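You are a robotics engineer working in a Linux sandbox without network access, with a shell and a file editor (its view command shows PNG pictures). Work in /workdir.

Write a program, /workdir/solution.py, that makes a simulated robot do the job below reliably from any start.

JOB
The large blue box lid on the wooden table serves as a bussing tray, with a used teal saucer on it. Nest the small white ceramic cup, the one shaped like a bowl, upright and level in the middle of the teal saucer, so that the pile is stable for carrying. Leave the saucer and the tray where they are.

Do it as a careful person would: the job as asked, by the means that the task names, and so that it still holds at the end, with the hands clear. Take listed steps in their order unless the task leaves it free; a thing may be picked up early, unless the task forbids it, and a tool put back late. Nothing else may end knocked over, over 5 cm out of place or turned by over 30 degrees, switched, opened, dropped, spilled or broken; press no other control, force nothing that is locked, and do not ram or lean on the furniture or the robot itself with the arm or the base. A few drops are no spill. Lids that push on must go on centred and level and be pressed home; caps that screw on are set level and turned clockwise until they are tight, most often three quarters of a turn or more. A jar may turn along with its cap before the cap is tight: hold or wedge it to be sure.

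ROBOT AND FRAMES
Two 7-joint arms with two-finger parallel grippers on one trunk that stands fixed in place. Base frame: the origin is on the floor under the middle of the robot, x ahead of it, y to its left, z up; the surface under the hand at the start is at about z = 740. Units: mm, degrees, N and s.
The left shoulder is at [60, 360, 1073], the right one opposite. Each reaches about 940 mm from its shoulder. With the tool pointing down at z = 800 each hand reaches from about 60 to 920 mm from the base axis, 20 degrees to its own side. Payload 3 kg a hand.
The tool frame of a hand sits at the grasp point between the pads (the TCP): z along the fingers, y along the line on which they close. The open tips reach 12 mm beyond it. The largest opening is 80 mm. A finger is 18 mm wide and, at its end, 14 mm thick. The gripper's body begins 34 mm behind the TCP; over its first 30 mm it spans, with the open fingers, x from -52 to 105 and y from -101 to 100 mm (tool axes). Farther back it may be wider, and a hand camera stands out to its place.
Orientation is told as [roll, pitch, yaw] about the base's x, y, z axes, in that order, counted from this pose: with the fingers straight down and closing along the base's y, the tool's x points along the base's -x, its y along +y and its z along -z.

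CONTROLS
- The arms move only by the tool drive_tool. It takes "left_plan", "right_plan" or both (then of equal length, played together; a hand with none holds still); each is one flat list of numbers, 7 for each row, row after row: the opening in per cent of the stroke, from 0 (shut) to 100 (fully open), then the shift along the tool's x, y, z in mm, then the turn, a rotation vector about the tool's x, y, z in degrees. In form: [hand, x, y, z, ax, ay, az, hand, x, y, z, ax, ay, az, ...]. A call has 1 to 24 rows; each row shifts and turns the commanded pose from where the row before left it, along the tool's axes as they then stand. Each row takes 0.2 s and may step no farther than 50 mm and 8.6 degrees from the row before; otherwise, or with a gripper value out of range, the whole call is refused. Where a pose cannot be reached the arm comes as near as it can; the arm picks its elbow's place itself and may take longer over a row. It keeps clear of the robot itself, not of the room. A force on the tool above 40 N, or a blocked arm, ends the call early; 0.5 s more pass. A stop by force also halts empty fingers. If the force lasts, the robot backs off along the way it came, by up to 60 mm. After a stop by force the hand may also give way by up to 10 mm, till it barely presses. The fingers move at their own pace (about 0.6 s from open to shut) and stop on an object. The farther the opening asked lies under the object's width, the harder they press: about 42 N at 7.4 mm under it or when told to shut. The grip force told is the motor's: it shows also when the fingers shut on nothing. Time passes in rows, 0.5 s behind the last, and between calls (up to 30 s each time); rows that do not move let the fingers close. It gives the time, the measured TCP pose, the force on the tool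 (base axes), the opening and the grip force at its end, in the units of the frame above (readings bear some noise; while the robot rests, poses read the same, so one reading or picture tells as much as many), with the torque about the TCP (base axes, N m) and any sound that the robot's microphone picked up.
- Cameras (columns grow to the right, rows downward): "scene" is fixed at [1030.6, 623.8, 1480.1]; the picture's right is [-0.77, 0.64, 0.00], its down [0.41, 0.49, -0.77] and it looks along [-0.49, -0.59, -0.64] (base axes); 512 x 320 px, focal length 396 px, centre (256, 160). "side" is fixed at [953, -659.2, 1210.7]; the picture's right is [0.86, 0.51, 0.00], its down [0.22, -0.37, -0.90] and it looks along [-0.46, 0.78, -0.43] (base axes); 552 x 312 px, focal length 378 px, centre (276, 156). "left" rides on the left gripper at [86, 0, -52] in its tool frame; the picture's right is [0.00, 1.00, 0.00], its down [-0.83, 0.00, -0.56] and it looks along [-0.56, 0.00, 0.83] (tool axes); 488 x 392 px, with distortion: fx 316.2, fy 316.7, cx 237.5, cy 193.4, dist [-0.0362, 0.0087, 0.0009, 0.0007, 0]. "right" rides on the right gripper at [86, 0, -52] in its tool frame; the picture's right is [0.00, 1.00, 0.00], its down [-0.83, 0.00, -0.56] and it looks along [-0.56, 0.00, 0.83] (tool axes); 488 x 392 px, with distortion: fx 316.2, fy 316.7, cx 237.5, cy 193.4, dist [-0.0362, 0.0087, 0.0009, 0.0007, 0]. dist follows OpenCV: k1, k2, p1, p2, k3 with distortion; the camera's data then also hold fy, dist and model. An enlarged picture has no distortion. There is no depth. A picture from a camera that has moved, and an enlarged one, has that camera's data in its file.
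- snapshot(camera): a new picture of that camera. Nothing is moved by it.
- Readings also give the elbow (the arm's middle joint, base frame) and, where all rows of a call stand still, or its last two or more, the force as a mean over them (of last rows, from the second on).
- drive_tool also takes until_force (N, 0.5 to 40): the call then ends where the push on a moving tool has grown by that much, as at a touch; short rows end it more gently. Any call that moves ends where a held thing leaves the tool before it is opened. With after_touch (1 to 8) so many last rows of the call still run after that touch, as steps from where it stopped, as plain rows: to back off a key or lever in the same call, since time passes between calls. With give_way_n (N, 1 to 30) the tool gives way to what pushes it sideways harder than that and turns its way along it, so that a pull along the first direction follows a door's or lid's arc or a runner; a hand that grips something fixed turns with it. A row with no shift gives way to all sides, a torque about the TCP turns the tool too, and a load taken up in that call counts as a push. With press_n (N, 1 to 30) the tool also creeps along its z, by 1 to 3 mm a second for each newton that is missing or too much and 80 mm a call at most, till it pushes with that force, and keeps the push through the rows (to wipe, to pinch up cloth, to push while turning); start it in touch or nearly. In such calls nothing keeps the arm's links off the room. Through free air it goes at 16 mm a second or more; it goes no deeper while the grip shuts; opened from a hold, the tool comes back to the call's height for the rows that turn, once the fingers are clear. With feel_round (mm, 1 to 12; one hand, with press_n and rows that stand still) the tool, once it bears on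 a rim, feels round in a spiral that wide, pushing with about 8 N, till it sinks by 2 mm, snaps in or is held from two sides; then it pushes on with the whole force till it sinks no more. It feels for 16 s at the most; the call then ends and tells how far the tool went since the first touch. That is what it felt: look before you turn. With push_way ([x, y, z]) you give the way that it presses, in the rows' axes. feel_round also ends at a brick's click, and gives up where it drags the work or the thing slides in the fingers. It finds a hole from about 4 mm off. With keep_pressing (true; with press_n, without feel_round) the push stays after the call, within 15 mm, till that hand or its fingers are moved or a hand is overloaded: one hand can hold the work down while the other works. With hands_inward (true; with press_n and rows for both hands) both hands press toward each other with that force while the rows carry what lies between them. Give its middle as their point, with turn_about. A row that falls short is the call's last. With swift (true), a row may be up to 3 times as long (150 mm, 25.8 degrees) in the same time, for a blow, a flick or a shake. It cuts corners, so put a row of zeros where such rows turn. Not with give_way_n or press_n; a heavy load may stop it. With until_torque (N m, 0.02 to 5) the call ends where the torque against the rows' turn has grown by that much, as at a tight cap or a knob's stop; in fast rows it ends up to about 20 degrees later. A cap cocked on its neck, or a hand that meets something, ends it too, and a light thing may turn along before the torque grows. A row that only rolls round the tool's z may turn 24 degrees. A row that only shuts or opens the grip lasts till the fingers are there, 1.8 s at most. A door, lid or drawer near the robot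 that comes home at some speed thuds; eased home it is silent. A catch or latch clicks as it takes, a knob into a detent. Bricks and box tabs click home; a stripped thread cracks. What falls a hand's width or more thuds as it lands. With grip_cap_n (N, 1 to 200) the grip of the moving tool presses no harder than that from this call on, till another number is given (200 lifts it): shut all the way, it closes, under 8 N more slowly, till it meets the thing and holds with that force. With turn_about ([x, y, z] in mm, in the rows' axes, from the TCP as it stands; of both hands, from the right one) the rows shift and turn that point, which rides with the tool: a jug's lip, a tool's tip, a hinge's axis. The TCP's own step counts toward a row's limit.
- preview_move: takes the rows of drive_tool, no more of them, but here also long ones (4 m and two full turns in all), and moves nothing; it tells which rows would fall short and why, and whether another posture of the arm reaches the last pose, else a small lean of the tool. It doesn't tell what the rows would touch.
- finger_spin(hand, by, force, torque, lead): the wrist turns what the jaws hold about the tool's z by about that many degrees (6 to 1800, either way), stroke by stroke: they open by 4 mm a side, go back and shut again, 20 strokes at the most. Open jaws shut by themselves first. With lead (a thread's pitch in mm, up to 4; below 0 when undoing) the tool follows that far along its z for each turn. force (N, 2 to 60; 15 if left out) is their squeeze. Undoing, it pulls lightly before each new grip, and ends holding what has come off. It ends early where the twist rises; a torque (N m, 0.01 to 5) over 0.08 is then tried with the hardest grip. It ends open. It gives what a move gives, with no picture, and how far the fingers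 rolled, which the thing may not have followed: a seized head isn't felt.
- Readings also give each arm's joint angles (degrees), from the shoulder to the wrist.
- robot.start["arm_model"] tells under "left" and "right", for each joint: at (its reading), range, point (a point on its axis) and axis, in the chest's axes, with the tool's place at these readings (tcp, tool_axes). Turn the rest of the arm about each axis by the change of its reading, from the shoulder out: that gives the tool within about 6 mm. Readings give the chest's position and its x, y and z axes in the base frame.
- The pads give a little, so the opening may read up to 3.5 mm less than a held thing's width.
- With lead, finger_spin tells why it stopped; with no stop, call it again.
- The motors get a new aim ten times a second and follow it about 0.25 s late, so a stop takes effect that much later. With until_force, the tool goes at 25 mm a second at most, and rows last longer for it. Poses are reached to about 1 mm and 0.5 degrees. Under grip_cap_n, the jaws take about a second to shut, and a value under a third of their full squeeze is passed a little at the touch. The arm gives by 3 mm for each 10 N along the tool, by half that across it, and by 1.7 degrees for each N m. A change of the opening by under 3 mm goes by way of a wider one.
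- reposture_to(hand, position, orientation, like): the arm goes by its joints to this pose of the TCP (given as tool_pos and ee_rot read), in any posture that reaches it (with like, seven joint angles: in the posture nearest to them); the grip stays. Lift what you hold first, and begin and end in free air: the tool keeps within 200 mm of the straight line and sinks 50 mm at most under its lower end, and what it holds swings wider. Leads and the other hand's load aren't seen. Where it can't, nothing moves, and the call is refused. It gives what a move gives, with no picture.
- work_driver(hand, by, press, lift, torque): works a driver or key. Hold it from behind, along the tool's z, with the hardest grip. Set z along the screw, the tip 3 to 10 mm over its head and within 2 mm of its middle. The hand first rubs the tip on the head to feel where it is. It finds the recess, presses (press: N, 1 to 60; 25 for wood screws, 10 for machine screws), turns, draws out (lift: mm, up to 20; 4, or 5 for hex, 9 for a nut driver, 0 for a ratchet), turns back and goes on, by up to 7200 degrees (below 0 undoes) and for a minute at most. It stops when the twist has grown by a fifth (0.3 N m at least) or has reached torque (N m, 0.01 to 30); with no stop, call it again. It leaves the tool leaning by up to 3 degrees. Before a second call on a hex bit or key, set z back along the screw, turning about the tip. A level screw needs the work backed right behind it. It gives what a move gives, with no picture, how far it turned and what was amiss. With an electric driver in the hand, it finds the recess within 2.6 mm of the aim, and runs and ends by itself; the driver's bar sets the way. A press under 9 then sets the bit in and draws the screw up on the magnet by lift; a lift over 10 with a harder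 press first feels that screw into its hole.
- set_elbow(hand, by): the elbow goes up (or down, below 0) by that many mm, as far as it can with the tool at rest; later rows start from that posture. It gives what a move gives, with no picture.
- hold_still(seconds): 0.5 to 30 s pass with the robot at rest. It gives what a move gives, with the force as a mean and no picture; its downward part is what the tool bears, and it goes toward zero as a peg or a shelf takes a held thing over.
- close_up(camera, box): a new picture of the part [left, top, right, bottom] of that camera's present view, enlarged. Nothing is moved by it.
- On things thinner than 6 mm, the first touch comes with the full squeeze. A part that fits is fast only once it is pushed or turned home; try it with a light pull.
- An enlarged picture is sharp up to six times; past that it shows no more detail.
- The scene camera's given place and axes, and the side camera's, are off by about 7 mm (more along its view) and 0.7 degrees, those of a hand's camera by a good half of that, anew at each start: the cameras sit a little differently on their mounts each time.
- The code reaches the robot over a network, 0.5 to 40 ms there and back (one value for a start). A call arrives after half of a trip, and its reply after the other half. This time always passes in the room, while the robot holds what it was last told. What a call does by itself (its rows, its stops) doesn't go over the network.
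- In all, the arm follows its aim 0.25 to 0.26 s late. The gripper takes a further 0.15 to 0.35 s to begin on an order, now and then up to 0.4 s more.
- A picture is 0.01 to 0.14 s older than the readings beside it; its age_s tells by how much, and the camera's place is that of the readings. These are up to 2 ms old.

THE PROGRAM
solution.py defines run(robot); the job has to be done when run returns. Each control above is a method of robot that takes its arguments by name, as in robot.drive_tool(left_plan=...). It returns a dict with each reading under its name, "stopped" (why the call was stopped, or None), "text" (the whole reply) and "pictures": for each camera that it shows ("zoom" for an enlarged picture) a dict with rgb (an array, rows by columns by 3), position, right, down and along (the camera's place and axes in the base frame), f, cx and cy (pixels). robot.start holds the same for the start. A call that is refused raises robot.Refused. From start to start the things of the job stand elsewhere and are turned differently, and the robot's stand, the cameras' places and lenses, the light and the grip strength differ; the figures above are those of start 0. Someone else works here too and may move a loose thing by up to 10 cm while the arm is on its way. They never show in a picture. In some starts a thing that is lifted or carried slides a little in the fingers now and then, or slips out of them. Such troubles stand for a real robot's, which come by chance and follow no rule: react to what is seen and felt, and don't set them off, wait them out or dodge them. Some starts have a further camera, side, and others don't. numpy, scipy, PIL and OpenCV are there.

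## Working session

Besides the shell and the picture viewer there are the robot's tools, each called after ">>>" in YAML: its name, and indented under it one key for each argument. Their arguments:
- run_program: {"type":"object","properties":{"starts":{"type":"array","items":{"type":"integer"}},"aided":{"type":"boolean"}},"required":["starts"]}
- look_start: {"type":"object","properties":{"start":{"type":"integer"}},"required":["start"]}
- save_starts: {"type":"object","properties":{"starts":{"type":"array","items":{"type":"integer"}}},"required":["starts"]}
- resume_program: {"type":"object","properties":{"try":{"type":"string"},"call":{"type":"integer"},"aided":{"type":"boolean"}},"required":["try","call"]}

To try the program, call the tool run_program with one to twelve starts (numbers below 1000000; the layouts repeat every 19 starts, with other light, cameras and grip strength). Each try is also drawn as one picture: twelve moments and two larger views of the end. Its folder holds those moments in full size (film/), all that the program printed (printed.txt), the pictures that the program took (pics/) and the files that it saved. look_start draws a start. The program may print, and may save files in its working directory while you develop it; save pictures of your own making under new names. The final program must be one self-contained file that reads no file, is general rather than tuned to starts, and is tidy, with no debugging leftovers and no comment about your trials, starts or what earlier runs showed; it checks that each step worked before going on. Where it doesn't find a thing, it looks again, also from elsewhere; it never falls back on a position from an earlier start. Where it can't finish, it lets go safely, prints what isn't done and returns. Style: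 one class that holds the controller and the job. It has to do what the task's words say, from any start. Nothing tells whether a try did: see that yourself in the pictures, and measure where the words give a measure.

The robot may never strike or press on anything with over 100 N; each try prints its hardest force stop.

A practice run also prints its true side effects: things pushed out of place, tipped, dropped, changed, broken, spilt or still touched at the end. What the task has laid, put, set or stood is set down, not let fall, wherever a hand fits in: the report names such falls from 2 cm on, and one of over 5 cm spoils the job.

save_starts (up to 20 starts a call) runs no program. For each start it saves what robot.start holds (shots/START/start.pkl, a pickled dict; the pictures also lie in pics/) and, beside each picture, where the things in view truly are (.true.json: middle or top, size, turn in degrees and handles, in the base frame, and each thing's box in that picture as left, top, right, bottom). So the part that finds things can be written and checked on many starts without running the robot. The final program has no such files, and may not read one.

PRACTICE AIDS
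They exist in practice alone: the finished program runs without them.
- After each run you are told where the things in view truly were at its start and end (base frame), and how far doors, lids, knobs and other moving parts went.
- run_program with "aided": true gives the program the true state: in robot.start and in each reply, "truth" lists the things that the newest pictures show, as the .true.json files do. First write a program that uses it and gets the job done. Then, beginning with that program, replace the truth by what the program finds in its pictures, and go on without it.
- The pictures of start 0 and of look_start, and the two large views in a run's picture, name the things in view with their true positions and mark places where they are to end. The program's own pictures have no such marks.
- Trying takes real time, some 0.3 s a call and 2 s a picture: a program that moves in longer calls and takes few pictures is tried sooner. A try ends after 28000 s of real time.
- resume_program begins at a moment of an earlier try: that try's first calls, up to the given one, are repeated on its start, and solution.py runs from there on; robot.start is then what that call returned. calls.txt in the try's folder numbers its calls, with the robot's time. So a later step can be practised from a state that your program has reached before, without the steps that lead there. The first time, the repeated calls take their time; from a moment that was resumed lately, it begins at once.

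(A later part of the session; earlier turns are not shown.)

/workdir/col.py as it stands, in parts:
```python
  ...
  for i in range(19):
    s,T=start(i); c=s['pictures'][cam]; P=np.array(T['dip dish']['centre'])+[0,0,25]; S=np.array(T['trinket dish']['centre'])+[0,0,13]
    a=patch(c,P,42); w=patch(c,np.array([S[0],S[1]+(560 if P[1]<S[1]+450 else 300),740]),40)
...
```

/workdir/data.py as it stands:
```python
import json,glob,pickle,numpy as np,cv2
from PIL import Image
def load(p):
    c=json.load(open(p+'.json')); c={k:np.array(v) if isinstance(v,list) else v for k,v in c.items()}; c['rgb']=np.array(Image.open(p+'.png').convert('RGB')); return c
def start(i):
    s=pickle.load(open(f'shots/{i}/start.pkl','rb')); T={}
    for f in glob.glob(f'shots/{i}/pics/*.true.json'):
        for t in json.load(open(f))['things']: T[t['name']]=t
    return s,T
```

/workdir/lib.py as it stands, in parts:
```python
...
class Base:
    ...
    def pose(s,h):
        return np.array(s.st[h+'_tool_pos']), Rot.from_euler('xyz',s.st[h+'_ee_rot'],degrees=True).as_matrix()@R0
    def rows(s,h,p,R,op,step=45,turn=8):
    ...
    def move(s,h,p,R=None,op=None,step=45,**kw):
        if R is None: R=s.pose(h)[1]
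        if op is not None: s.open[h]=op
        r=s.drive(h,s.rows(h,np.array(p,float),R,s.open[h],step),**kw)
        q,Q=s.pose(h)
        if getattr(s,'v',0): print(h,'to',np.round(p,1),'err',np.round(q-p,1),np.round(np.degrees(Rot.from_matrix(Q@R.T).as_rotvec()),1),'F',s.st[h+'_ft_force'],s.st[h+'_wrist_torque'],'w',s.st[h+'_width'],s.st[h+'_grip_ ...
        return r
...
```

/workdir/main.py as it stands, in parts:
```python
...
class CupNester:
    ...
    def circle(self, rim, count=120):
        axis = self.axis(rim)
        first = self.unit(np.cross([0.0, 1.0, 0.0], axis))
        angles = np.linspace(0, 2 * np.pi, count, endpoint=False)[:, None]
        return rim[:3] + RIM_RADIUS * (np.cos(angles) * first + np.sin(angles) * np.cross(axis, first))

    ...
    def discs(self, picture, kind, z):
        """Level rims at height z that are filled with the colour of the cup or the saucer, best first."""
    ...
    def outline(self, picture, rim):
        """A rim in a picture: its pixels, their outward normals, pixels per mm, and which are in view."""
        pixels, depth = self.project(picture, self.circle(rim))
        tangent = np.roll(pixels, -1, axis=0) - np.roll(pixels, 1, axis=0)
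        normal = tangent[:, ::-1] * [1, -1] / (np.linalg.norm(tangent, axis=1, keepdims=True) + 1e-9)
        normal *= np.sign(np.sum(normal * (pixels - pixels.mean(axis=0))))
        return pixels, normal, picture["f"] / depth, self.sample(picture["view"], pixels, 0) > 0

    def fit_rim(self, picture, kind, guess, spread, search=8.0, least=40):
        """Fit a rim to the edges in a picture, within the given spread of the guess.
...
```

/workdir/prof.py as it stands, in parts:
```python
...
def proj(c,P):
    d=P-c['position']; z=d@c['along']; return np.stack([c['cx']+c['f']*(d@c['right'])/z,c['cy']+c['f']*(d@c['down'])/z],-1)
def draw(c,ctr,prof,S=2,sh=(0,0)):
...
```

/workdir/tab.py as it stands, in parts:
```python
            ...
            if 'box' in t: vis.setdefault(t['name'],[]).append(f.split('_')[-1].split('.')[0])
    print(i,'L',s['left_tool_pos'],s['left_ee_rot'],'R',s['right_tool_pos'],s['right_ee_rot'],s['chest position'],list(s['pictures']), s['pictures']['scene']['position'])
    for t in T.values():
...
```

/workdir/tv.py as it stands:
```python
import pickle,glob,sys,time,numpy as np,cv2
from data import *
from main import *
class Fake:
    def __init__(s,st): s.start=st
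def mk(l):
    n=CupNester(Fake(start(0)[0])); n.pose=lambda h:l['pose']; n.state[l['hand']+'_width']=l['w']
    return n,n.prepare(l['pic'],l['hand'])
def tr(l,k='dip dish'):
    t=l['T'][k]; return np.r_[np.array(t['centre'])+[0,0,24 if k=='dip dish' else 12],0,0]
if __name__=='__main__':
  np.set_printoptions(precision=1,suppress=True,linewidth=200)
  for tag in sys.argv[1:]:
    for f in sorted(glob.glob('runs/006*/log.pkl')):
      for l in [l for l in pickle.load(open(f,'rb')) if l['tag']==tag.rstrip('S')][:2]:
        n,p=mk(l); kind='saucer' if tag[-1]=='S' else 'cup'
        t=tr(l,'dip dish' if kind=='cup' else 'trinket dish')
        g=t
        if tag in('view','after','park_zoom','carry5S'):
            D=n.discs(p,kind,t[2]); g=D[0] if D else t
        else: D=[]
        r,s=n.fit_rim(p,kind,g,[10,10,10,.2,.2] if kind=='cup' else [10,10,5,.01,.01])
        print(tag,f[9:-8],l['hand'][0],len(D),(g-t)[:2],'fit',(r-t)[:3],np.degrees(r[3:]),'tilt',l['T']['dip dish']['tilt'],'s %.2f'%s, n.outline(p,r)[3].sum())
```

```bash
cd /workdir; cat > ov.py <<'E'
from tv import *
from PIL import Image
def overlay(n,p,rims,S=2,crop=None):
    im=cv2.resize(p['rgb'],None,fx=S,fy=S,interpolation=cv2.INTER_CUBIC)
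    for r in rims:
        px,_,_,seen=n.outline(p,r)
        for u,s in list(zip((px+.5)*S,seen))[::2]: cv2.circle(im,(int(u[0]),int(u[1])),1,(255,0,0) if s else (255,255,0),-1)
    if crop:
        m=(n.outline(p,rims[0])[0].mean(0)*S).astype(int); im=np.pad(im,((crop,crop),(crop,crop),(0,0))); im=im[m[1]:m[1]+2*crop,m[0]:m[0]+2*crop]
    return im
if __name__=='__main__':
  ims=[]
  for st,tag,k in [(2,'after',1),(13,'view',1),(11,'view',0)]:
    l=[l for l in pickle.load(open(f'runs/006_start{st}/log.pkl','rb')) if l['tag']==tag][k]
    n,p=mk(l); g=n.discs(p,'cup',tr(l)[2])[0]; r,s=n.fit_rim(p,'cup',g,[10,10,10,.2,.2]); ims.append(overlay(n,p,[r],2,250))
  Image.fromarray(np.hstack(ims)).save('/tmp/a.png')
E
python ov.py
```

```text
(no output)
```

View /tmp/a.png

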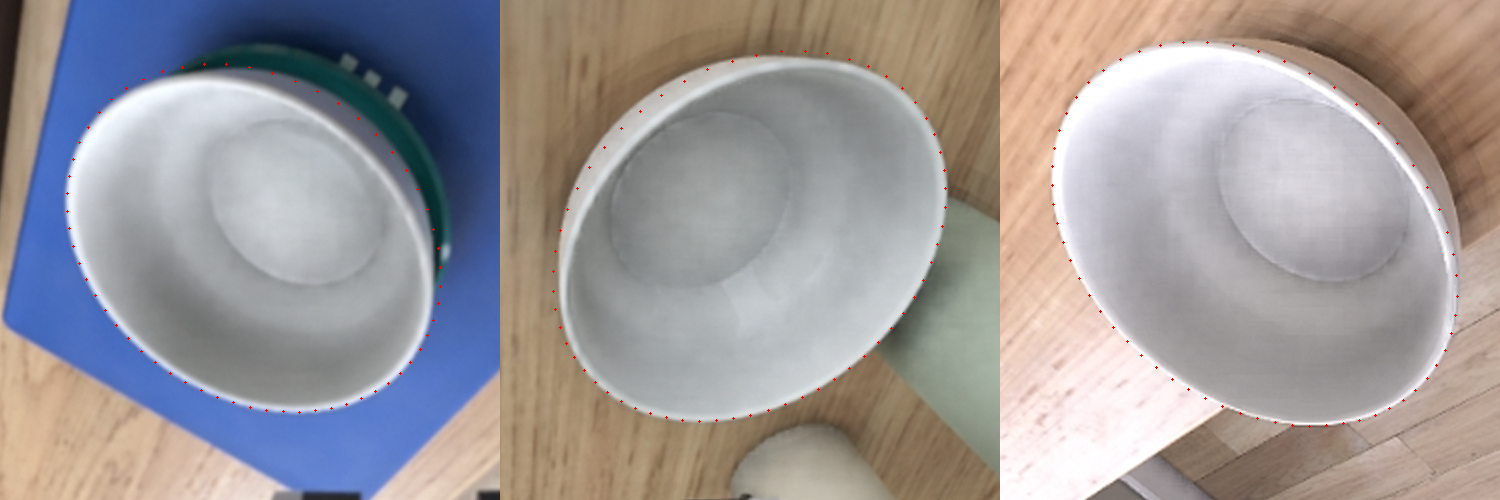

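```bash
cd /workdir; cat > main.py <<'E'
"""Nest the white cup in the teal saucer that stands on the blue tray.

The cup is wider than the grippers open, so it is pinched by its rim on the side that faces the arm.
Where no arm reaches both cup and saucer, one hand stands the cup beside the tray for the other.

Units are mm, degrees and N. A pose is (position, tool axes). A rim is [x, y, z, tx, ty]: the middle
of a circle whose axis is (tx, ty, 1).
"""
import cv2
import numpy as np
from scipy.ndimage import map_coordinates
from scipy.spatial.transform import Rotation

UP = np.array([0.0, 0.0, 1.0])
FINGERS_DOWN = np.diag([-1.0, 1.0, -1.0])
SIDE = {"left": 1, "right": -1}
OTHER = {"left": "right", "right": "left"}

# The things. A rim's height is that of its visible edge.
TABLE_Z = 740.0
TRAY_Z = TABLE_Z + 36.0
SAUCER_FLOOR_Z = TRAY_Z + 5.0
SAUCER_RIM_Z = TRAY_Z + 24.0
CUP_RIM_HEIGHT = 49.0
CUP_FOOT_RADIUS = 30.0
CUP_WALL = 2.7
RIM_RADIUS = 54.5           # of cup and saucer alike

# The pinch.
WALL_LEAN = 12.0            # of the cup's wall, from upright
PINCH_RADIUS = 51.4
PINCH_DEPTH = 7.0
PINCH_OPENING = 45.0        # per cent, on the way to the rim and away from it
HELD_WIDTH = (1.2, 14.0)
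TOUCH = 3.0
HAND_POINTS = np.array([[x, y, z] for x in (-9, 9) for y, z in ((-32, 12), (32, 12))]
                       + [[x, y, -34] for x in (-32, 32) for y in (-100, -50, 50, 100)]
                       + [[105, 0, -34], [70, 0, -34]], float)

# The ways.
REACH = 870.0               # level distance from a shoulder to the middle of a pinched cup
VIEW_BACK = 90.0            # the hand looks at the cup from this far behind the pinch
CLEARANCE = 24.0            # under the carried cup
BESIDE_TRAY = 100.0         # from the tray's edge to the middle of a cup that stands beside it
BESIDE_SAUCER = 118.0       # the same from the saucer's middle
PARKED = (500.0, 480.0, 1060.0)
LOOKOUTS = ((520.0, 260.0, 1090.0), (660.0, 140.0, 1090.0), (620.0, 520.0, 1090.0), (400.0, 200.0, 1090.0))

# What counts as seen, held and done.
SEEN = 0.5
SLID = (6.0, 6.0)           # mm, degrees
CENTRED = 3.5
LEVEL = 3.5
ROUNDS = 24

# The map on which pictures are laid.
GRID_ORIGIN = np.array([300.0, -800.0])
GRID_STEP = 3.0
GRID_SHAPE = (300, 534)


class CupNester:
    class Unfinished(Exception):
        """The job cannot be taken further."""

    def __init__(self, robot):
        self.robot = robot
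        self.state = dict(robot.start)
        self.fixed_cameras = [name for name in robot.start["pictures"] if name not in SIDE]
        chest = np.array(robot.start["chest position"])
        self.shoulder = {hand: chest + robot.start["arm_model"][hand]["point"][0] for hand in SIDE}
        self.opening = {hand: 100.0 for hand in SIDE}
        self.camera_shift = {}      # per hand: the camera's true place less its given one, in tool axes
        self.tray = None            # outline
        self.saucer = None
        self.unseen_holds = 0

    # ------------------------------------------------------------------ geometry

    @staticmethod
    def unit(vector):
        return vector / np.linalg.norm(vector)

    @staticmethod
    def turn(vector):
        return Rotation.from_rotvec(vector, degrees=True).as_matrix()

    @staticmethod
    def apart(a, b):
        return np.hypot(a[0] - b[0], a[1] - b[1])

    @staticmethod
    def level_rim(place, z):
        return np.array([place[0], place[1], z, 0.0, 0.0])

    @staticmethod
    def tilt(rim):
        return np.degrees(np.arctan(np.hypot(rim[3], rim[4])))

    @staticmethod
    def spread(across, height, tilt):
        """The covariance of a rim that is known to within so many mm and degrees."""
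        return np.diag([across, across, height, np.radians(tilt), np.radians(tilt)]) ** 2

    def axis(self, rim):
        return self.unit(np.array([rim[3], rim[4], 1.0]))

    def spokes(self, rim):
        axis = self.axis(rim)
        first = self.unit(np.cross([0.0, 1.0, 0.0], axis))
        angles = np.radians(np.arange(0, 360, 2))[:, None]
        return np.cos(angles) * first + np.sin(angles) * np.cross(axis, first)

    def foot(self, cup):
        return cup[:3] - CUP_RIM_HEIGHT * self.axis(cup)

    def off_tray(self, place):
        """The distance to the tray's edge; below zero on the tray."""
        return -cv2.pointPolygonTest(self.tray, (float(place[0]), float(place[1])), True)

    def surface_z(self, place):
        """The height of what lies under a place, with a small margin round the tray and the saucer."""
        if self.apart(place, self.saucer) < RIM_RADIUS + 4:
            return SAUCER_RIM_Z + 2
        return TRAY_Z if self.off_tray(place) < 6 else TABLE_Z

    def standing_z(self, place):
        """The height of the cup's foot when it stands level at a place, or None where it cannot."""
        from_saucer = self.apart(place, self.saucer)
        if from_saucer < 20:
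            return SAUCER_FLOOR_Z
        if self.off_tray(place) > RIM_RADIUS:
            return TABLE_Z
        if self.off_tray(place) < -CUP_FOOT_RADIUS and from_saucer > 2 * RIM_RADIUS - 4:
            return TRAY_Z
        return None

    def pinch_pose(self, hand, cup, swing=0.0, lean=WALL_LEAN):
        """The pose that pinches the cup's wall where it faces the shoulder, or `swing` degrees from there."""
        axis = self.axis(cup)
        toward = (self.shoulder[hand] - cup[:3]) * [1, 1, 0]
        outward = self.turn(swing * axis) @ self.unit(toward - (toward @ axis) * axis)
        cos, sin = np.cos(np.radians(lean)), np.sin(np.radians(lean))
        z = -cos * axis - sin * outward
        y = -SIDE[hand] * (cos * outward - sin * axis)
        return cup[:3] + PINCH_RADIUS * outward - PINCH_DEPTH * axis, np.column_stack([np.cross(y, z), y, z])

    def pinched_cup(self, hand, pose):
        """The rim of a cup that sits in the hand as it should; the reverse of pinch_pose."""
        position, axes = pose
        cos, sin = np.cos(np.radians(WALL_LEAN)), np.sin(np.radians(WALL_LEAN))
        y, z = -SIDE[hand] * axes[:, 1], axes[:, 2]
        outward, axis = cos * y - sin * z, -sin * y - cos * z
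        return np.r_[position - PINCH_RADIUS * outward + PINCH_DEPTH * axis, axis[:2] / axis[2]]

    def backed(self, pose, distance, roll=0.0):
        position, axes = pose
        return position - distance * axes[:, 2], axes @ self.turn(roll * UP)

    # ------------------------------------------------------------------ arms

    def pose(self, hand):
        turn = Rotation.from_euler("xyz", self.state[hand + "_ee_rot"], degrees=True).as_matrix()
        return np.array(self.state[hand + "_tool_pos"]), turn @ FINGERS_DOWN

    def rows(self, hand, poses, step, turn_step=8.0):
        position, axes = self.pose(hand)
        rows = []
        for target, target_axes in poses:
            shift = target - position
            turn = Rotation.from_matrix(axes.T @ target_axes).as_rotvec(degrees=True)
            count = int(np.ceil(max(np.linalg.norm(shift) / step, np.linalg.norm(turn) / turn_step, 1)))
            for _ in range(count):
                rows.append([self.opening[hand], *(axes.T @ shift / count), *(turn / count)])
                axes = axes @ self.turn(turn / count)
            position = target
        return rows

    def drive(self, hand, rows, **options):
        """Play rows; gives why they were stopped, or None."""
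        for first in range(0, len(rows), 24):
            plan = np.ravel(rows[first:first + 24]).astype(float).tolist()
            self.state.update(self.robot.drive_tool(**{hand + "_plan": plan}, **options))
            if self.state["stopped"]:
                return self.state["stopped"]
        return None

    def still_rows(self, hand, count):
        return [[self.opening[hand], 0, 0, 0, 0, 0, 0]] * count

    def in_reach(self, hand, poses):
        plan = np.ravel(self.rows(hand, poses, step=400.0, turn_step=45.0)).tolist()
        return "fall short" not in self.robot.preview_move(**{hand + "_plan": plan})["text"]

    def is_at(self, hand, pose, within=4.0):
        position, axes = self.pose(hand)
        turn = np.degrees(Rotation.from_matrix(axes.T @ pose[1]).magnitude())
        return np.linalg.norm(position - pose[0]) < within and turn < within

    def move(self, hand, poses, step=40.0):
        """Go through poses in free air and come to rest; tells whether the hand got there."""
        stopped = self.drive(hand, self.rows(hand, poses, step) + self.still_rows(hand, 2))
        return not stopped and self.is_at(hand, poses[-1])

    def feel_toward(self, hand, pose, force):
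        """Go slowly toward a pose; tells whether something was touched on the way."""
        return bool(self.drive(hand, self.rows(hand, [pose], step=5.0), until_force=force))

    def set_fingers(self, hand, opening):
        self.opening[hand] = opening
        self.drive(hand, self.still_rows(hand, 4))

    def go_high(self, hand, place):
        """Bring an empty hand, open and pointing down, to a place high over its own side of the table."""
        target = (np.array(place) * [1, SIDE[hand], 1], FINGERS_DOWN)
        if self.is_at(hand, target):
            return
        position, axes = self.pose(hand)
        inward = self.unit((self.shoulder[hand] - position) * [1, 1, 0])
        rise = max(TABLE_Z + 220 - position[2], 0)
        self.opening[hand] = 100.0
        if not self.move(hand, [(position + rise * (UP + 0.3 * inward), axes), target]):
            self.repose(hand, target)

    def repose(self, hand, pose):
        angles = Rotation.from_matrix(pose[1] @ FINGERS_DOWN.T).as_euler("xyz", degrees=True)
        self.state.update(self.robot.reposture_to(hand=hand, position=pose[0].tolist(), orientation=angles.tolist(),
                                                  like=self.robot.start[hand + "_joint angles"]))
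        if not self.is_at(hand, pose):
            raise self.Unfinished(f"the {hand} arm is blocked")

    # ------------------------------------------------------------------ cameras

    @staticmethod
    def project(picture, points):
        """Pixels and depths of points in the base frame."""
        rays = points - picture["position"]
        depth = np.maximum(rays @ picture["along"], 1.0)
        x, y = rays @ picture["right"] / depth, rays @ picture["down"] / depth
        if "dist" in picture:
            k1, k2, p1, p2, k3 = picture["dist"]
            r2 = np.minimum(x * x + y * y, 2.0)
            gain = 1 + r2 * (k1 + r2 * (k2 + r2 * k3))
            x, y = (x * gain + 2 * p1 * x * y + p2 * (r2 + 2 * x * x),
                    y * gain + 2 * p2 * x * y + p1 * (r2 + 2 * y * y))
        pixels = np.stack([picture["cx"] + picture["f"] * x,
                           picture["cy"] + picture.get("fy", picture["f"]) * y], axis=-1)
        return pixels - 0.5, depth

    @staticmethod
    def sample(image, pixels, order=1):
        return map_coordinates(image, [pixels[..., 1], pixels[..., 0]], order=order, mode="constant")

    def prepare(self, picture, camera):
        """Add to a picture its colour measures and the mask of what the fingers leave in view."""
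        picture = dict(picture, camera=camera)
        rgb = cv2.GaussianBlur(picture["rgb"].astype(np.float32), (0, 0), 0.8) + 4.0
        red, green, blue = rgb[..., 0], rgb[..., 1], rgb[..., 2]
        low, high = rgb.min(axis=2), rgb.max(axis=2)
        green_blue = (green - blue) / (green + blue)
        teal = np.minimum(0.28 - np.abs(green_blue), (green - red) / (green + red))
        white = (1.5 * low - 0.5 * high) / np.median(high)
        picture["edges"] = {"cup": white / 0.12, "saucer": teal / 0.1}
        picture["masks"] = {"cup": (low > 0.79 * high) & (white > 0.4),
                            "saucer": teal > 0.14,
                            "tray": (green_blue < -0.16) & (blue > 1.6 * red)}
        picture["view"] = np.pad(np.ones(np.subtract(low.shape, 6), np.uint8), 3)
        if camera in SIDE:
            position, axes = self.pose(camera)
            picture["position"] = picture["position"] + axes @ self.camera_shift.get(camera, np.zeros(3))
            inner = self.state[camera + "_width"] / 2 - 1
            for side in (-1, 1):
                corners = np.array([[x, side * (inner + y), z] for x in (-10, 10)
                                    for y, z in ((0, 12), (15, 12), (0, -34), (30, -34))])
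                pixels = self.project(picture, position + corners @ axes.T)[0]
                cv2.fillConvexPoly(picture["view"], cv2.convexHull(pixels.round().astype(np.int32)), 0)
        return picture

    def snapshot(self, camera):
        return self.prepare(self.robot.snapshot(camera=camera)["pictures"][camera], camera)

    def close_up(self, picture, rim):
        """A new, enlarged picture of the surroundings of a rim."""
        (middle,), (depth,) = self.project(picture, rim[None, :3])
        size = np.array(picture["rgb"].shape[1::-1])
        half = np.minimum(size / size[1] * 1.6 * RIM_RADIUS * picture["f"] / depth, size / 2)
        middle = np.clip(middle, half, size - half)
        box = [int(value) for value in np.r_[middle - half, middle + half]]
        reply = self.robot.close_up(camera=picture["camera"], box=box)
        return self.prepare(reply["pictures"]["zoom"], picture["camera"])

    def top_view(self, picture, names, z):
        """The view mask and colour masks of a picture, laid on the map at height z."""
        cells = np.moveaxis(np.indices(GRID_SHAPE), 0, -1) * GRID_STEP + GRID_ORIGIN
        pixels = self.project(picture, np.dstack([cells, np.full(GRID_SHAPE, z)]))[0]
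        pixels = np.clip(pixels, -10, 10000).astype(np.float32)
        layers = [picture["view"]] + [picture["masks"][name] * picture["view"] for name in names]
        return [cv2.remap(layer.astype(np.float32), pixels, None, cv2.INTER_LINEAR) for layer in layers]

    # ------------------------------------------------------------------ rims in pictures

    @staticmethod
    def ring_mean(layer, inner, outer):
        span = int(outer / GRID_STEP) + 1
        distance = np.hypot(*np.mgrid[-span:span + 1, -span:span + 1]) * GRID_STEP
        kernel = ((distance >= inner) & (distance <= outer)).astype(np.float32)
        return cv2.filter2D(layer, -1, kernel / kernel.sum(), borderType=cv2.BORDER_CONSTANT)

    def discs(self, picture, kind, z):
        """Level rims at height z that are filled with the colour of the cup or the saucer, best first."""
        view, colour, tray = self.top_view(picture, [kind, "tray"], z)
        disc, band = (0, RIM_RADIUS - 4), (RIM_RADIUS + 3, RIM_RADIUS + 18)
        disc_seen, band_seen = self.ring_mean(view, *disc) + 0.02, self.ring_mean(view, *band) + 0.02
        filled = self.ring_mean(colour, *disc) / disc_seen
        score = (filled - self.ring_mean(colour, *band) / band_seen) * (disc_seen > 0.45)
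        if kind == "saucer":
            score *= self.ring_mean(tray, *band) > 0.25 * band_seen
        else:
            score *= filled > 0.7
        found = []
        while len(found) < 3 and score.max() > 0.25:
            cell = np.unravel_index(score.argmax(), GRID_SHAPE)
            found.append(self.level_rim(GRID_ORIGIN + GRID_STEP * np.array(cell), z))
            cv2.circle(score, (int(cell[1]), int(cell[0])), int(RIM_RADIUS / GRID_STEP), 0, -1)
        return found

    def outline(self, picture, kind, rim):
        """The edge of a rim in a picture: radii, pixels, normals off the rim, pixels per mm, which are in view.

        Where the camera sees the cup's outer wall, that is as white as the rim, so the inner edge is taken.
        """
        spokes = self.spokes(rim)
        points = rim[:3] + RIM_RADIUS * spokes
        wall = spokes - np.tan(np.radians(WALL_LEAN)) * self.axis(rim)
        inner = (np.sum(wall * (picture["position"] - points), axis=1) > 0)[:, None] & (kind == "cup")
        pixels = self.project(picture, points)[0]
        tangent = np.roll(pixels, -1, axis=0) - np.roll(pixels, 1, axis=0)
        normal = tangent[:, ::-1] * [1, -1] / (np.linalg.norm(tangent, axis=1, keepdims=True) + 1e-9)
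        normal *= np.sign(np.sum(normal * (pixels - pixels.mean(axis=0)))) * np.where(inner, -1, 1)
        radii = RIM_RADIUS - CUP_WALL * inner
        pixels, depth = self.project(picture, rim[:3] + radii * spokes)
        return radii, pixels, normal, picture["f"] / depth, self.sample(picture["view"], pixels, 0) > 0

    def fit_rim(self, picture, kind, guess, covariance, search=8.0, share=0.7):
        """Fit a rim to the edges in a picture, near a guess.

        Gives the rim and a score, which is 1 when all that is in view of it lies on a clear edge and that
        is at least the given share of the whole rim.
        """
        image, rim, stiffness = picture["edges"][kind], guess, np.linalg.inv(covariance)
        offsets = np.linspace(-1, 1, 65)
        nudges = np.diag([0.1, 0.1, 0.1, 0.002, 0.002])
        for width in np.geomspace(search, 1.5, 7):
            radii, pixels, normal, scale, seen = self.outline(picture, kind, rim)
            if seen.sum() < 8:
                return guess, 0.0
            across = normal[:, None]
            line = pixels[:, None] + (offsets * np.maximum(width * scale, 2.5)[:, None])[..., None] * across
            fall = self.sample(image, line - across) - self.sample(image, line + across)
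            fall *= self.sample(picture["view"], line, 0)
            best = np.arange(len(line)), np.argmax(np.sqrt(np.maximum(fall, 0)) * (1 - 0.5 * offsets ** 2), axis=1)
            edge, trust = line[best], np.clip(2 * fall[best], 0, 1) * seen
            trials = [self.project(picture, trial[:3] + radii * self.spokes(trial))[0] for trial in rim + nudges]
            slope = np.sum((np.array(trials) - pixels) * normal, axis=2).T / scale[:, None] / nudges.diagonal()
            miss, change = np.sum((pixels - edge) * normal, axis=1) / scale, np.zeros(5)
            for softness in (1.0, 0.5, 0.25, 0.25):
                weight = trust / (1 + ((miss + slope @ change) / (softness * width)) ** 2) ** 2
                change = -np.linalg.solve(slope.T @ (weight[:, None] * slope) + stiffness,
                                          slope.T @ (weight * miss) + stiffness @ (rim - guess))
            rim = rim + change
        _, pixels, normal, scale, seen = self.outline(picture, kind, rim)
        step = normal * np.maximum(0.7 * scale, 1.3)[:, None]
        contrast = np.clip(self.sample(image, pixels - step) - self.sample(image, pixels + step), -1, 1)
        return rim, contrast[seen].sum() / max(seen.sum(), share * len(seen))

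    def best_rim(self, picture, kind, guesses, covariance, **options):
        fits = [self.fit_rim(picture, kind, guess, covariance, **options) for guess in guesses]
        return max(fits, key=lambda fit: fit[1], default=(None, 0.0))

    def cup_in(self, picture):
        """The rim of the cup in a picture, with its score, wherever it stands or leans."""
        guesses = [disc for z in (TABLE_Z, TRAY_Z) for disc in self.discs(picture, "cup", z + CUP_RIM_HEIGHT)]
        cup, score = self.best_rim(picture, "cup", guesses, self.spread(15, 15, 8))
        if cup is not None and (score < 0.8 or self.tilt(cup) > 8):
            tilts = [(0, 0)] + [(size * np.cos(way), size * np.sin(way))
                                for size in (0.25, 0.6) for way in np.radians(np.arange(0, 360, 60))]
            guesses = [np.r_[start[:3], tilt] for start in (cup, guesses[0]) for tilt in tilts]
            cup, score = self.best_rim(picture, "cup", guesses, self.spread(20, 20, 20), search=12.0)
        return cup, score

    def saucer_in(self, picture, share, known=()):
        guesses = list(known) + self.discs(picture, "saucer", SAUCER_RIM_Z)
        return self.best_rim(picture, "saucer", guesses, self.spread(15, 1.5, 0.5), search=12.0, share=share)

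    # ------------------------------------------------------------------ finding things

    def tray_in(self, pictures, saucer):
        """The outline of the blue patch round the saucer, by a vote of the pictures, or None."""
        votes, voters = np.zeros(GRID_SHAPE), np.zeros(GRID_SHAPE)
        for picture in pictures:
            views = [self.top_view(picture, ["tray", "saucer"], z) for z in (TABLE_Z + 4, TRAY_Z)]
            weight = 3.0 if picture["camera"] in SIDE else 1.0
            votes += weight * np.minimum(*[blue + teal for _, blue, teal in views])
            voters += weight * np.minimum(*[view for view, _, _ in views])
        patch = cv2.morphologyEx((votes > 0.45 * voters + 0.01).astype(np.uint8), cv2.MORPH_OPEN, np.ones((3, 3)))
        row, column = ((saucer[:2] - GRID_ORIGIN) / GRID_STEP).astype(int)
        cv2.circle(patch, (int(column), int(row)), int((RIM_RADIUS + 10) / GRID_STEP), 1, -1)
        labels = cv2.connectedComponents(patch)[1]
        cells = np.argwhere(labels == labels[row, column]) * GRID_STEP + GRID_ORIGIN
        box = cv2.minAreaRect(cells.astype(np.float32))
        return cv2.boxPoints(box) if max(box[1]) > 4 * RIM_RADIUS else None

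    def survey(self, cameras):
        """Look for the saucer and the tray, and take note of them if they are new or have been moved."""
        pictures = [self.snapshot(camera) for camera in cameras]
        fits = [(*self.saucer_in(picture, 0.8), picture["camera"] in SIDE) for picture in pictures]
        saucer, score, _ = max(fits, key=lambda fit: fit[1] + (fit[2] and fit[1] > SEEN))
        if score > SEEN and (self.saucer is None or self.apart(saucer, self.saucer) > 35):
            tray = self.tray_in(pictures, saucer)
            if tray is not None:
                self.saucer, self.tray = self.level_rim(saucer, SAUCER_RIM_Z), tray
        return self.saucer

    def spot_cup(self, hands):
        """The cup as one of these hands sees it from where it is, or None."""
        for hand in hands:
            picture = self.snapshot(hand)
            cup, score = self.cup_in(picture)
            if score > 0.3:
                cup, score = self.fit_rim(self.close_up(picture, cup), "cup", cup, self.spread(10, 6, 8), search=5.0)
                if score > SEEN and self.tilt(cup) < 45 and abs(self.foot(cup)[2] - TRAY_Z) < 60:
                    return cup
        return None

    def search(self, look, name):
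        """Look from where the hands are, then from one lookout after another."""
        found = look(list(SIDE))
        for place in LOOKOUTS:
            for hand in SIDE:
                if found is None:
                    self.go_high(OTHER[hand], PARKED)
                    self.go_high(hand, place)
                    found = look([hand])
        if found is None:
            raise self.Unfinished(f"{name} is nowhere to be seen")
        return found

    def calibrate(self, hand, view):
        """Find how the hand's camera sits on its mount: the cup must keep its place as the wrist rolls."""
        cups, axes = [], []
        for roll in (80.0, 40.0, 0.0):
            if not self.move(hand, [self.backed(view, 0, -SIDE[hand] * roll)]):
                return
            cup, score = self.cup_in(self.snapshot(hand))
            if score > SEEN and self.tilt(cup) < 5:
                cups.append(cup[:3])
                axes.append(self.pose(hand)[1])
        if len(cups) < 3:
            return
        foot_z = self.standing_z(cups[-1])
        if foot_z is None:
            foot_z = min((TABLE_Z, TRAY_Z), key=lambda z: abs(z + CUP_RIM_HEIGHT - cups[-1][2]))
        terms = np.vstack([np.hstack([np.eye(3)[:, :2], -tool_axes]) for tool_axes in axes])
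        seen = np.ravel(np.array(cups) - (foot_z + CUP_RIM_HEIGHT) * UP)
        solution = np.linalg.lstsq(terms, seen, rcond=None)[0]
        if np.abs(terms @ solution - seen).max() < 2.5 and np.abs(solution[2:]).max() < 18:
            self.camera_shift[hand] = solution[2:]

    def held_cup(self, hand):
        """The rim of the cup in the hand, or None if the picture does not show it."""
        position, axes = self.pose(hand)

        def cup_after(slide, twist):
            return self.pinched_cup(hand, (position + axes @ slide, axes @ self.turn(twist)))

        rest = np.zeros(3)
        proper = cup_after(rest, rest)
        play = np.array([cup_after(slide, rest) for slide in np.diag([2.0, 0.7, 6.0])]
                        + [cup_after(rest, twist) for twist in np.diag([2.0, 2.0, 2.5])]) - proper
        picture = self.snapshot(hand)
        cup, score = self.fit_rim(picture, "cup", proper, play.T @ play, search=6.0, share=0.15)
        if score < 0.75:
            guesses = [cup] + [cup_after(slide * UP, np.array([-SIDE[hand] * droop, twist, 0.0]))
                               for slide in (0, 7, 14, 21) for droop in (0, 15) for twist in (-15, 0, 15)]
            other, other_score = self.best_rim(picture, "cup", guesses, 4 * play.T @ play, search=6.0, share=0.15)
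            if other_score > score + 0.15:
                cup, score = other, other_score
        return cup if score > SEEN else None

    # ------------------------------------------------------------------ handling the cup

    def holds(self, hand):
        return self.opening[hand] == 0 and HELD_WIDTH[0] < self.state[hand + "_width"] < HELD_WIDTH[1]

    def reaches(self, hand, place):
        return self.apart(self.shoulder[hand], place) < REACH

    def choose_hand(self, cup):
        """The hand that reaches both the cup and the saucer, else the one nearer to the cup."""
        hand = min(SIDE, key=lambda h: max(self.apart(self.shoulder[h], place) for place in (cup, self.saucer)))
        if self.reaches(hand, cup) and self.reaches(hand, self.saucer):
            return hand
        return min(SIDE, key=lambda h: self.apart(self.shoulder[h], cup))

    def choose_pinch(self, hand, cup):
        """A pinch that is in reach and keeps the hand off the table, the tray and the saucer, or None."""
        beyond = max(self.apart(self.shoulder[hand], cup) - REACH - 5, 0)
        for lean in (min(WALL_LEAN + 0.35 * beyond, 30.0), 30.0):
            for swing in (0, 25, -25, 50, -50, 75, -75):
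                pose = self.pinch_pose(hand, cup, swing * SIDE[hand], lean)
                clear = all(point[2] > self.surface_z(point) + 4 for point in pose[0] + HAND_POINTS @ pose[1].T)
                if clear and pose[1][2, 2] < -0.8 and self.in_reach(hand, [self.backed(pose, VIEW_BACK), pose]):
                    return pose
        return None

    def inspect(self, hand, cup):
        """Bring the hand over the cup; gives the cup as seen from there, or None, and the picture."""
        self.go_high(OTHER[hand], PARKED)
        self.opening[hand] = PINCH_OPENING
        upright = self.level_rim(cup, cup[2])
        view = self.backed(self.pinch_pose(hand, upright), VIEW_BACK)
        beyond = max(self.apart(self.shoulder[hand], cup) - REACH - 15, 0)
        view = view[0] + beyond * self.unit((self.shoulder[hand] - view[0]) * [1, 1, 0]), view[1]
        if hand not in self.camera_shift:
            self.calibrate(hand, view)
        if not self.is_at(hand, view) and not self.move(hand, [view]):
            self.go_high(hand, PARKED)
            return None, None
        picture = self.snapshot(hand)
        cup, score = self.cup_in(picture)
        return (cup if score > SEEN else None), picture

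    def is_nested(self, cup, picture):
        """Whether the cup sits level in the middle of the saucer, whose edge shows beside it."""
        if self.apart(cup, self.saucer) > 2 * RIM_RADIUS:
            return False
        guesses = [self.saucer, self.level_rim(cup, SAUCER_RIM_Z)]
        saucer, score = self.saucer_in(picture, 0.7, guesses)
        if score < 0.15:
            return False
        self.saucer = self.level_rim(saucer, SAUCER_RIM_Z)
        foot = self.foot(cup)
        print(f"The cup is {self.apart(cup, saucer):.1f} mm from the saucer's middle and tilts {self.tilt(cup):.1f} degrees.")
        return self.apart(cup, saucer) < CENTRED and self.tilt(cup) < LEVEL and abs(foot[2] - SAUCER_FLOOR_Z) < 6

    def pick(self, hand, cup):
        """Pinch the cup's rim; tells whether it is between the fingers."""
        if self.tilt(cup) < 5:
            cup = self.level_rim(cup, cup[2])
        pinch = self.choose_pinch(hand, cup)
        if pinch is None:
            raise self.Unfinished("the cup is out of reach")
        if not self.move(hand, [self.backed(pinch, VIEW_BACK - 15), self.backed(pinch, 32)], step=20.0):
            return False
        if self.feel_toward(hand, pinch, TOUCH + 1) and not self.is_at(hand, pinch):
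            return False
        self.drive(hand, self.still_rows(hand, 1))
        seen, score = self.fit_rim(self.snapshot(hand), "cup", cup, self.spread(5, 2, 1.5), share=0.15)
        if score < 0.3 or self.apart(seen, cup) > 7:
            return False
        self.set_fingers(hand, 0.0)
        return self.holds(hand)

    def let_go(self, hand):
        self.set_fingers(hand, PINCH_OPENING)
        if self.state[hand + "_width"] < 25:
            self.set_fingers(hand, PINCH_OPENING)
        self.move(hand, [self.backed(self.pose(hand), VIEW_BACK)], step=15.0)

    def set_down(self, hand, foot_z):
        """Lower the cup until it stands, at about that height, and let go."""
        for beyond in (8.0, 20.0):
            position, axes = self.pose(hand)
            height = self.foot(self.pinched_cup(hand, (position, axes)))[2] - foot_z
            if not self.holds(hand) or self.feel_toward(hand, (position - (height + beyond) * UP, axes), TOUCH):
                break
        self.let_go(hand)

    def carrying_z(self, place):
        """The height for the cup's foot over a place: low, with ramps up to the tray and over the saucer."""
        return CLEARANCE + max(TABLE_Z,
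                               TRAY_Z - max(self.off_tray(place) - RIM_RADIUS - 5, 0),
                               SAUCER_RIM_Z + 2 - max(self.apart(place, self.saucer) - BESIDE_SAUCER + 26, 0))

    def carry(self, hand, corners, sag):
        """Carry the cup, level, by way of these places."""
        here, poses = self.pinched_cup(hand, self.pose(hand))[:2], []
        for corner in corners:
            count = int(self.apart(here, corner) / 18) + 1
            for place in np.linspace(here, corner[:2], count + 1)[1:]:
                cup = self.level_rim(place, self.carrying_z(place) + sag + CUP_RIM_HEIGHT)
                poses.append(self.pinch_pose(hand, cup))
            here = corner[:2]
        if not self.move(hand, poses, step=26.0) and self.holds(hand):
            if self.state["stopped"] or not self.move(hand, poses[-1:], step=15.0):
                raise self.Unfinished("the way of the cup is blocked")

    def beside_tray(self, cup):
        """The place next to the tray, on the cup's side of it, from which a hand can take it to the saucer."""
        place = np.array([self.tray[:, 0].mean(), self.saucer[1]])
        while self.off_tray(place) < BESIDE_TRAY:
            place[1] += 2.0 if cup[1] > self.saucer[1] else -2.0
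        while max(self.apart(self.shoulder[hand], place) for hand in SIDE) > REACH - 12 \
                and place[0] > self.tray[:, 0].min() + RIM_RADIUS:
            place[0] -= 2.0
        return place

    def next_leg(self, hand, cup):
        """The corners of the next stretch toward the saucer; none when this hand has done its part."""
        from_saucer = self.apart(cup, self.saucer)
        beside = self.beside_tray(cup)
        passes_on = not self.reaches(hand, self.saucer)
        if passes_on and self.apart(cup, beside) < 6:
            return []
        if passes_on or abs(cup[1] - self.saucer[1]) > abs(beside[1] - self.saucer[1]) + 25:
            return [np.array([beside[0], cup[1]]), beside]
        if from_saucer > BESIDE_SAUCER + 25:
            return [self.saucer[:2] + BESIDE_SAUCER * self.unit(cup[:2] - self.saucer[:2])]
        return [self.saucer[:2]] if from_saucer > 6 else []

    def centre_over_saucer(self, hand, cup):
        """Measure the saucer under the held cup and bring the cup's foot over its middle; tells if it is."""
        saucer, score = self.saucer_in(self.snapshot(hand), 0.7, [self.saucer])
        if score < 0.25:
            before = self.saucer
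            if self.survey([OTHER[hand]] + self.fixed_cameras) is before:
                raise self.Unfinished("the saucer is not where it was")
            return False
        self.saucer = self.level_rim(saucer, SAUCER_RIM_Z)
        shift = (saucer[:3] - self.foot(cup)) * [1, 1, 0]
        if self.apart(saucer, self.pinched_cup(hand, self.pose(hand))) > 30:
            return False
        position, axes = self.pose(hand)
        return self.move(hand, [(position + shift - (CLEARANCE - 4) * UP, axes)], step=8.0)

    def deliver(self, hand):
        """Take the pinched cup as far toward the saucer as this hand and its hold allow, and stand it there."""
        position, axes = self.pose(hand)
        proper = self.pinched_cup(hand, (position, axes))
        lift = max(self.carrying_z(proper) - self.foot(proper)[2], CLEARANCE / 2)
        self.move(hand, [(position + lift * UP, axes)], step=8.0)
        for _ in range(12):
            if not self.holds(hand):
                print("The cup slipped out of the fingers.")
                break
            proper, cup = self.pinched_cup(hand, self.pose(hand)), self.held_cup(hand)
            if cup is None:
                self.unseen_holds += 1
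                cup, sag, slid = proper, CLEARANCE, self.unseen_holds <= 3
            else:
                twist = self.tilt(cup - proper)
                sag = max(self.foot(proper)[2] - self.foot(cup)[2] + CUP_FOOT_RADIUS * np.radians(twist) - 3, 0)
                slid = np.linalg.norm(cup[:3] - proper[:3]) > SLID[0] or twist > SLID[1]
            support = self.standing_z(self.foot(cup))
            if slid and support in (TABLE_Z, TRAY_Z):
                print("The cup slid in the fingers; standing it down for a new hold.")
                return self.set_down(hand, support)
            if support == TABLE_Z and self.off_tray(proper) < 1.5 * BESIDE_TRAY:
                self.survey(self.fixed_cameras)
            leg = self.next_leg(hand, proper)
            if leg:
                self.carry(hand, leg, sag)
            elif not self.reaches(hand, self.saucer):
                return self.set_down(hand, TABLE_Z)
            elif self.centre_over_saucer(hand, cup):
                return self.set_down(hand, SAUCER_FLOOR_Z)
        return self.release_safely(hand)

    def release_safely(self, hand):
        """Stand a held cup on the nearest place where it stands level, and open the hand."""
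        if not self.holds(hand):
            return self.let_go(hand)
        here = self.pinched_cup(hand, self.pose(hand))[:2]
        ways = [here + size * np.array([np.cos(way), np.sin(way)])
                for size in range(0, 160, 20) for way in np.radians(np.arange(90, 450, 90))]
        place = next((way for way in ways if self.standing_z(way) is not None and self.reaches(hand, way)), here)
        position, axes = self.pose(hand)
        rise = max(self.carrying_z(place) - self.carrying_z(here), 0) * UP
        self.move(hand, [(position + rise, axes), (position + rise + np.r_[place - here, 0], axes)], step=15.0)
        return self.set_down(hand, self.standing_z(place) or TABLE_Z)

    # ------------------------------------------------------------------ the job

    def nest_cup(self):
        self.search(lambda hands: self.survey(hands + self.fixed_cameras), "the saucer on its tray")
        expected = None
        for _ in range(ROUNDS):
            if expected is None:
                expected = self.search(self.spot_cup, "the upright cup")
            hand = self.choose_hand(expected)
            cup, picture = self.inspect(hand, expected)
            if cup is None or self.apart(cup, expected) > 25:
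                print("The cup is not where it was; looking again.")
                expected = cup
            elif self.is_nested(cup, picture):
                self.go_high(hand, np.abs(self.saucer[:3] * [1, 1, 0] + [-200, 0, PARKED[2]]))
                self.go_high(hand, PARKED)
                return
            else:
                self.survey(self.fixed_cameras)
                if self.pick(hand, cup):
                    self.deliver(hand)
                else:
                    print("The rim is not between the fingers; looking again.")
                    self.let_go(hand)
                position, axes = self.backed(self.pose(hand), -VIEW_BACK)
                expected = self.pinched_cup(hand, (position, axes))
                seen, score = self.cup_in(self.snapshot(hand))
                expected = seen if score > SEEN else None
        raise self.Unfinished("the cup did not get to sit in the saucer")

    def run(self):
        try:
            self.nest_cup()
            print("Done: the cup is nested in the saucer.")
        except (self.Unfinished, self.robot.Refused) as reason:
            print(f"Not done: the cup is not nested in the saucer, as {reason}.")
            for hand in SIDE:
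                if self.opening[hand] == 0:
                    self.release_safely(hand)


def run(robot):
    CupNester(robot).run()
E
cat > tv.py <<'E'
import pickle,glob,sys,time,numpy as np,cv2
from data import *
from main import *
np.set_printoptions(precision=1,suppress=True,linewidth=200)
class Fake:
    def __init__(s,st): s.start=st
    def snapshot(s,camera): return {'pictures':{camera:s.start['pictures'][camera]}}
def mk(l):
    n=CupNester(Fake(start(0)[0])); n.pose=lambda h:l['pose']; n.state[l['hand']+'_width']=l['w']
    return n,n.prepare(l['pic'],l['hand'])
def tr(l,k='dip dish'):
    t=l['T'][k]; return np.r_[np.array(t['centre'])+[0,0,24 if k=='dip dish' else 11],0,0]
if __name__=='__main__':
  for i in range(19):
    s,T=start(i); n=CupNester(Fake(s)); t0=time.time()
    sa=n.survey(list(s['pictures'])); S=np.array(T['trinket dish']['centre']); C=np.array(T['dip dish']['centre'])+[0,0,24]
    o=f"{i} saucer {(sa[:2]-S[:2])} tray {n.tray.min(0)-S[:2]} {n.tray.max(0)-S[:2]} "
    for c in ['scene','side']:
        r,sc=n.saucer_in(n.snapshot(c),.8); o+=f"{c[:2]} {n.apart(r,S) if r is not None else -1:.0f}/{sc:.2f} "
    for h in SIDE:
        r,sc=n.cup_in(n.snapshot(h)); o+=f"| {h[0]} {sc:.2f} "+(f"{np.round(r[:3]-C).astype(int)} {n.tilt(r):.0f} " if r is not None else '')
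    print(o)
E
python tv.py
```

```text
0 saucer [-0.9 -1.5] tray [ -96. -156.] [ 96. 153.] sc 20/0.96 si 5/0.86 | l 1.00 [4 2 1] 1 | r 0.67 [ 552 -654   34] 27 
1 saucer [-8.4 -7. ] tray [-105.2 -164. ] [ 97.5 161. ] sc 5/0.98 si 7/0.98 | l 0.98 [ 6  3 -7] 0 | r 0.41 [ 387 -561    3] 25 
2 saucer [-0.2  0.9] tray [ -96. -153.] [ 96. 153.] sc 18/0.99 si 4/0.85 | l 0.81 [ 1  3 -2] 0 | r 0.00 
3 saucer [-4.6 -1.9] tray [-104.7 -159.2] [100.3 156.2] sc 22/0.90 si 6/0.88 | l 0.88 [-3 -2  4] 1 | r 0.51 [ 335 -283    4] 7 
4 saucer [-3.   0.6] tray [-100. -155.] [ 95. 157.] sc 6/1.00 si 6/0.86 | l 0.96 [-2  0  9] 1 | r 0.65 [ 470 -520    0] 24 
5 saucer [-6.1  2.4] tray [-101. -156.] [103. 162.] sc 4/0.98 si 6/0.91 | l 0.74 [-5  1  7] 1 | r 0.54 [ 345 -302    0] 14 
6 saucer [-6.6  0. ] tray [-101. -154.] [ 97. 155.] sc 8/0.97 si 13/0.76 | l 0.97 [-4  0  7] 1 | r 0.41 [162 -96  32] 35 
7 saucer [-6.6  3.4] tray [ -99. -157.] [105. 164.] sc 9/0.97 si 10/0.90 | l 1.00 [-3  1  6] 1 | r 0.81 [ 215 -577   51] 26 
8 saucer [ 0.7 -3.6] tray [ -97. -159.] [ 98. 153.] sc 19/0.92 si 21/0.73 | l 1.00 [ 1 -5  3] 1 | r 0.58 [ 396 -469   29] 9 
9 saucer [-7.9 -1. ] tray [-104. -159.] [103. 162.] sc 12/0.99 si 2/0.91 | l 0.86 [-8  5  7] 1 | r 0.00 
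10 saucer [-3.4  1.5] tray [ -99. -154.] [ 93. 164.] sc 9/0.87 si 7/0.91 | l 1.00 [-6  3  0] 1 | r 0.44 [ 392 -227    5] 10 
11 saucer [-3.3 -0.7] tray [-100. -162.] [104. 159.] sc 3/0.94 si 7/0.93 | l 0.97 [5 2 2] 1 | r 0.59 [ 443 -187    3] 17 
12 saucer [-2.  1.] tray [-100. -155.] [ 98. 157.] sc 15/0.96 si 29/0.96 | l 0.93 [-4 -2  4] 1 | r 0.51 [ 494 -317   21] 15 
13 saucer [-2.7 -5.4] tray [-104. -162.] [ 97. 162.] sc 10/0.99 si 16/0.89 | l 0.82 [-2 -1  0] 1 | r 0.44 [ 292 -776   46] 24 
14 saucer [-4.  -5.5] tray [-100. -159.] [101. 159.] sc 24/0.94 si 31/0.92 | l 0.98 [-3  3  8] 1 | r 0.48 [ 449 -696    7] 28 
15 saucer [-2.5  5.4] tray [-100. -151.] [101. 164.] sc 12/0.99 si 6/0.96 | l 1.00 [-7  2  9] 0 | r 0.55 [ 460 -562   35] 27 
16 saucer [-0.1 -0.4] tray [ -98. -160.] [103. 158.] sc 4/0.95 si 4/0.90 | l 0.97 [-8 -2  6] 1 | r 0.67 [5 7 1] 1 
17 saucer [-9.4 -0.2] tray [-104. -156.] [ 94. 156.] sc 18/0.95 si 14/0.84 | l 0.87 [-8  0  4] 1 | r 0.63 [ 314 -299    5] 6 
18 saucer [-3.7  1.6] tray [-102.7 -161.5] [103.6 160.5] sc 13/0.97 si 2/0.91 | l 0.92 [-2  5  5] 1 | r 0.56 [ 250 -297   41] 23 
```

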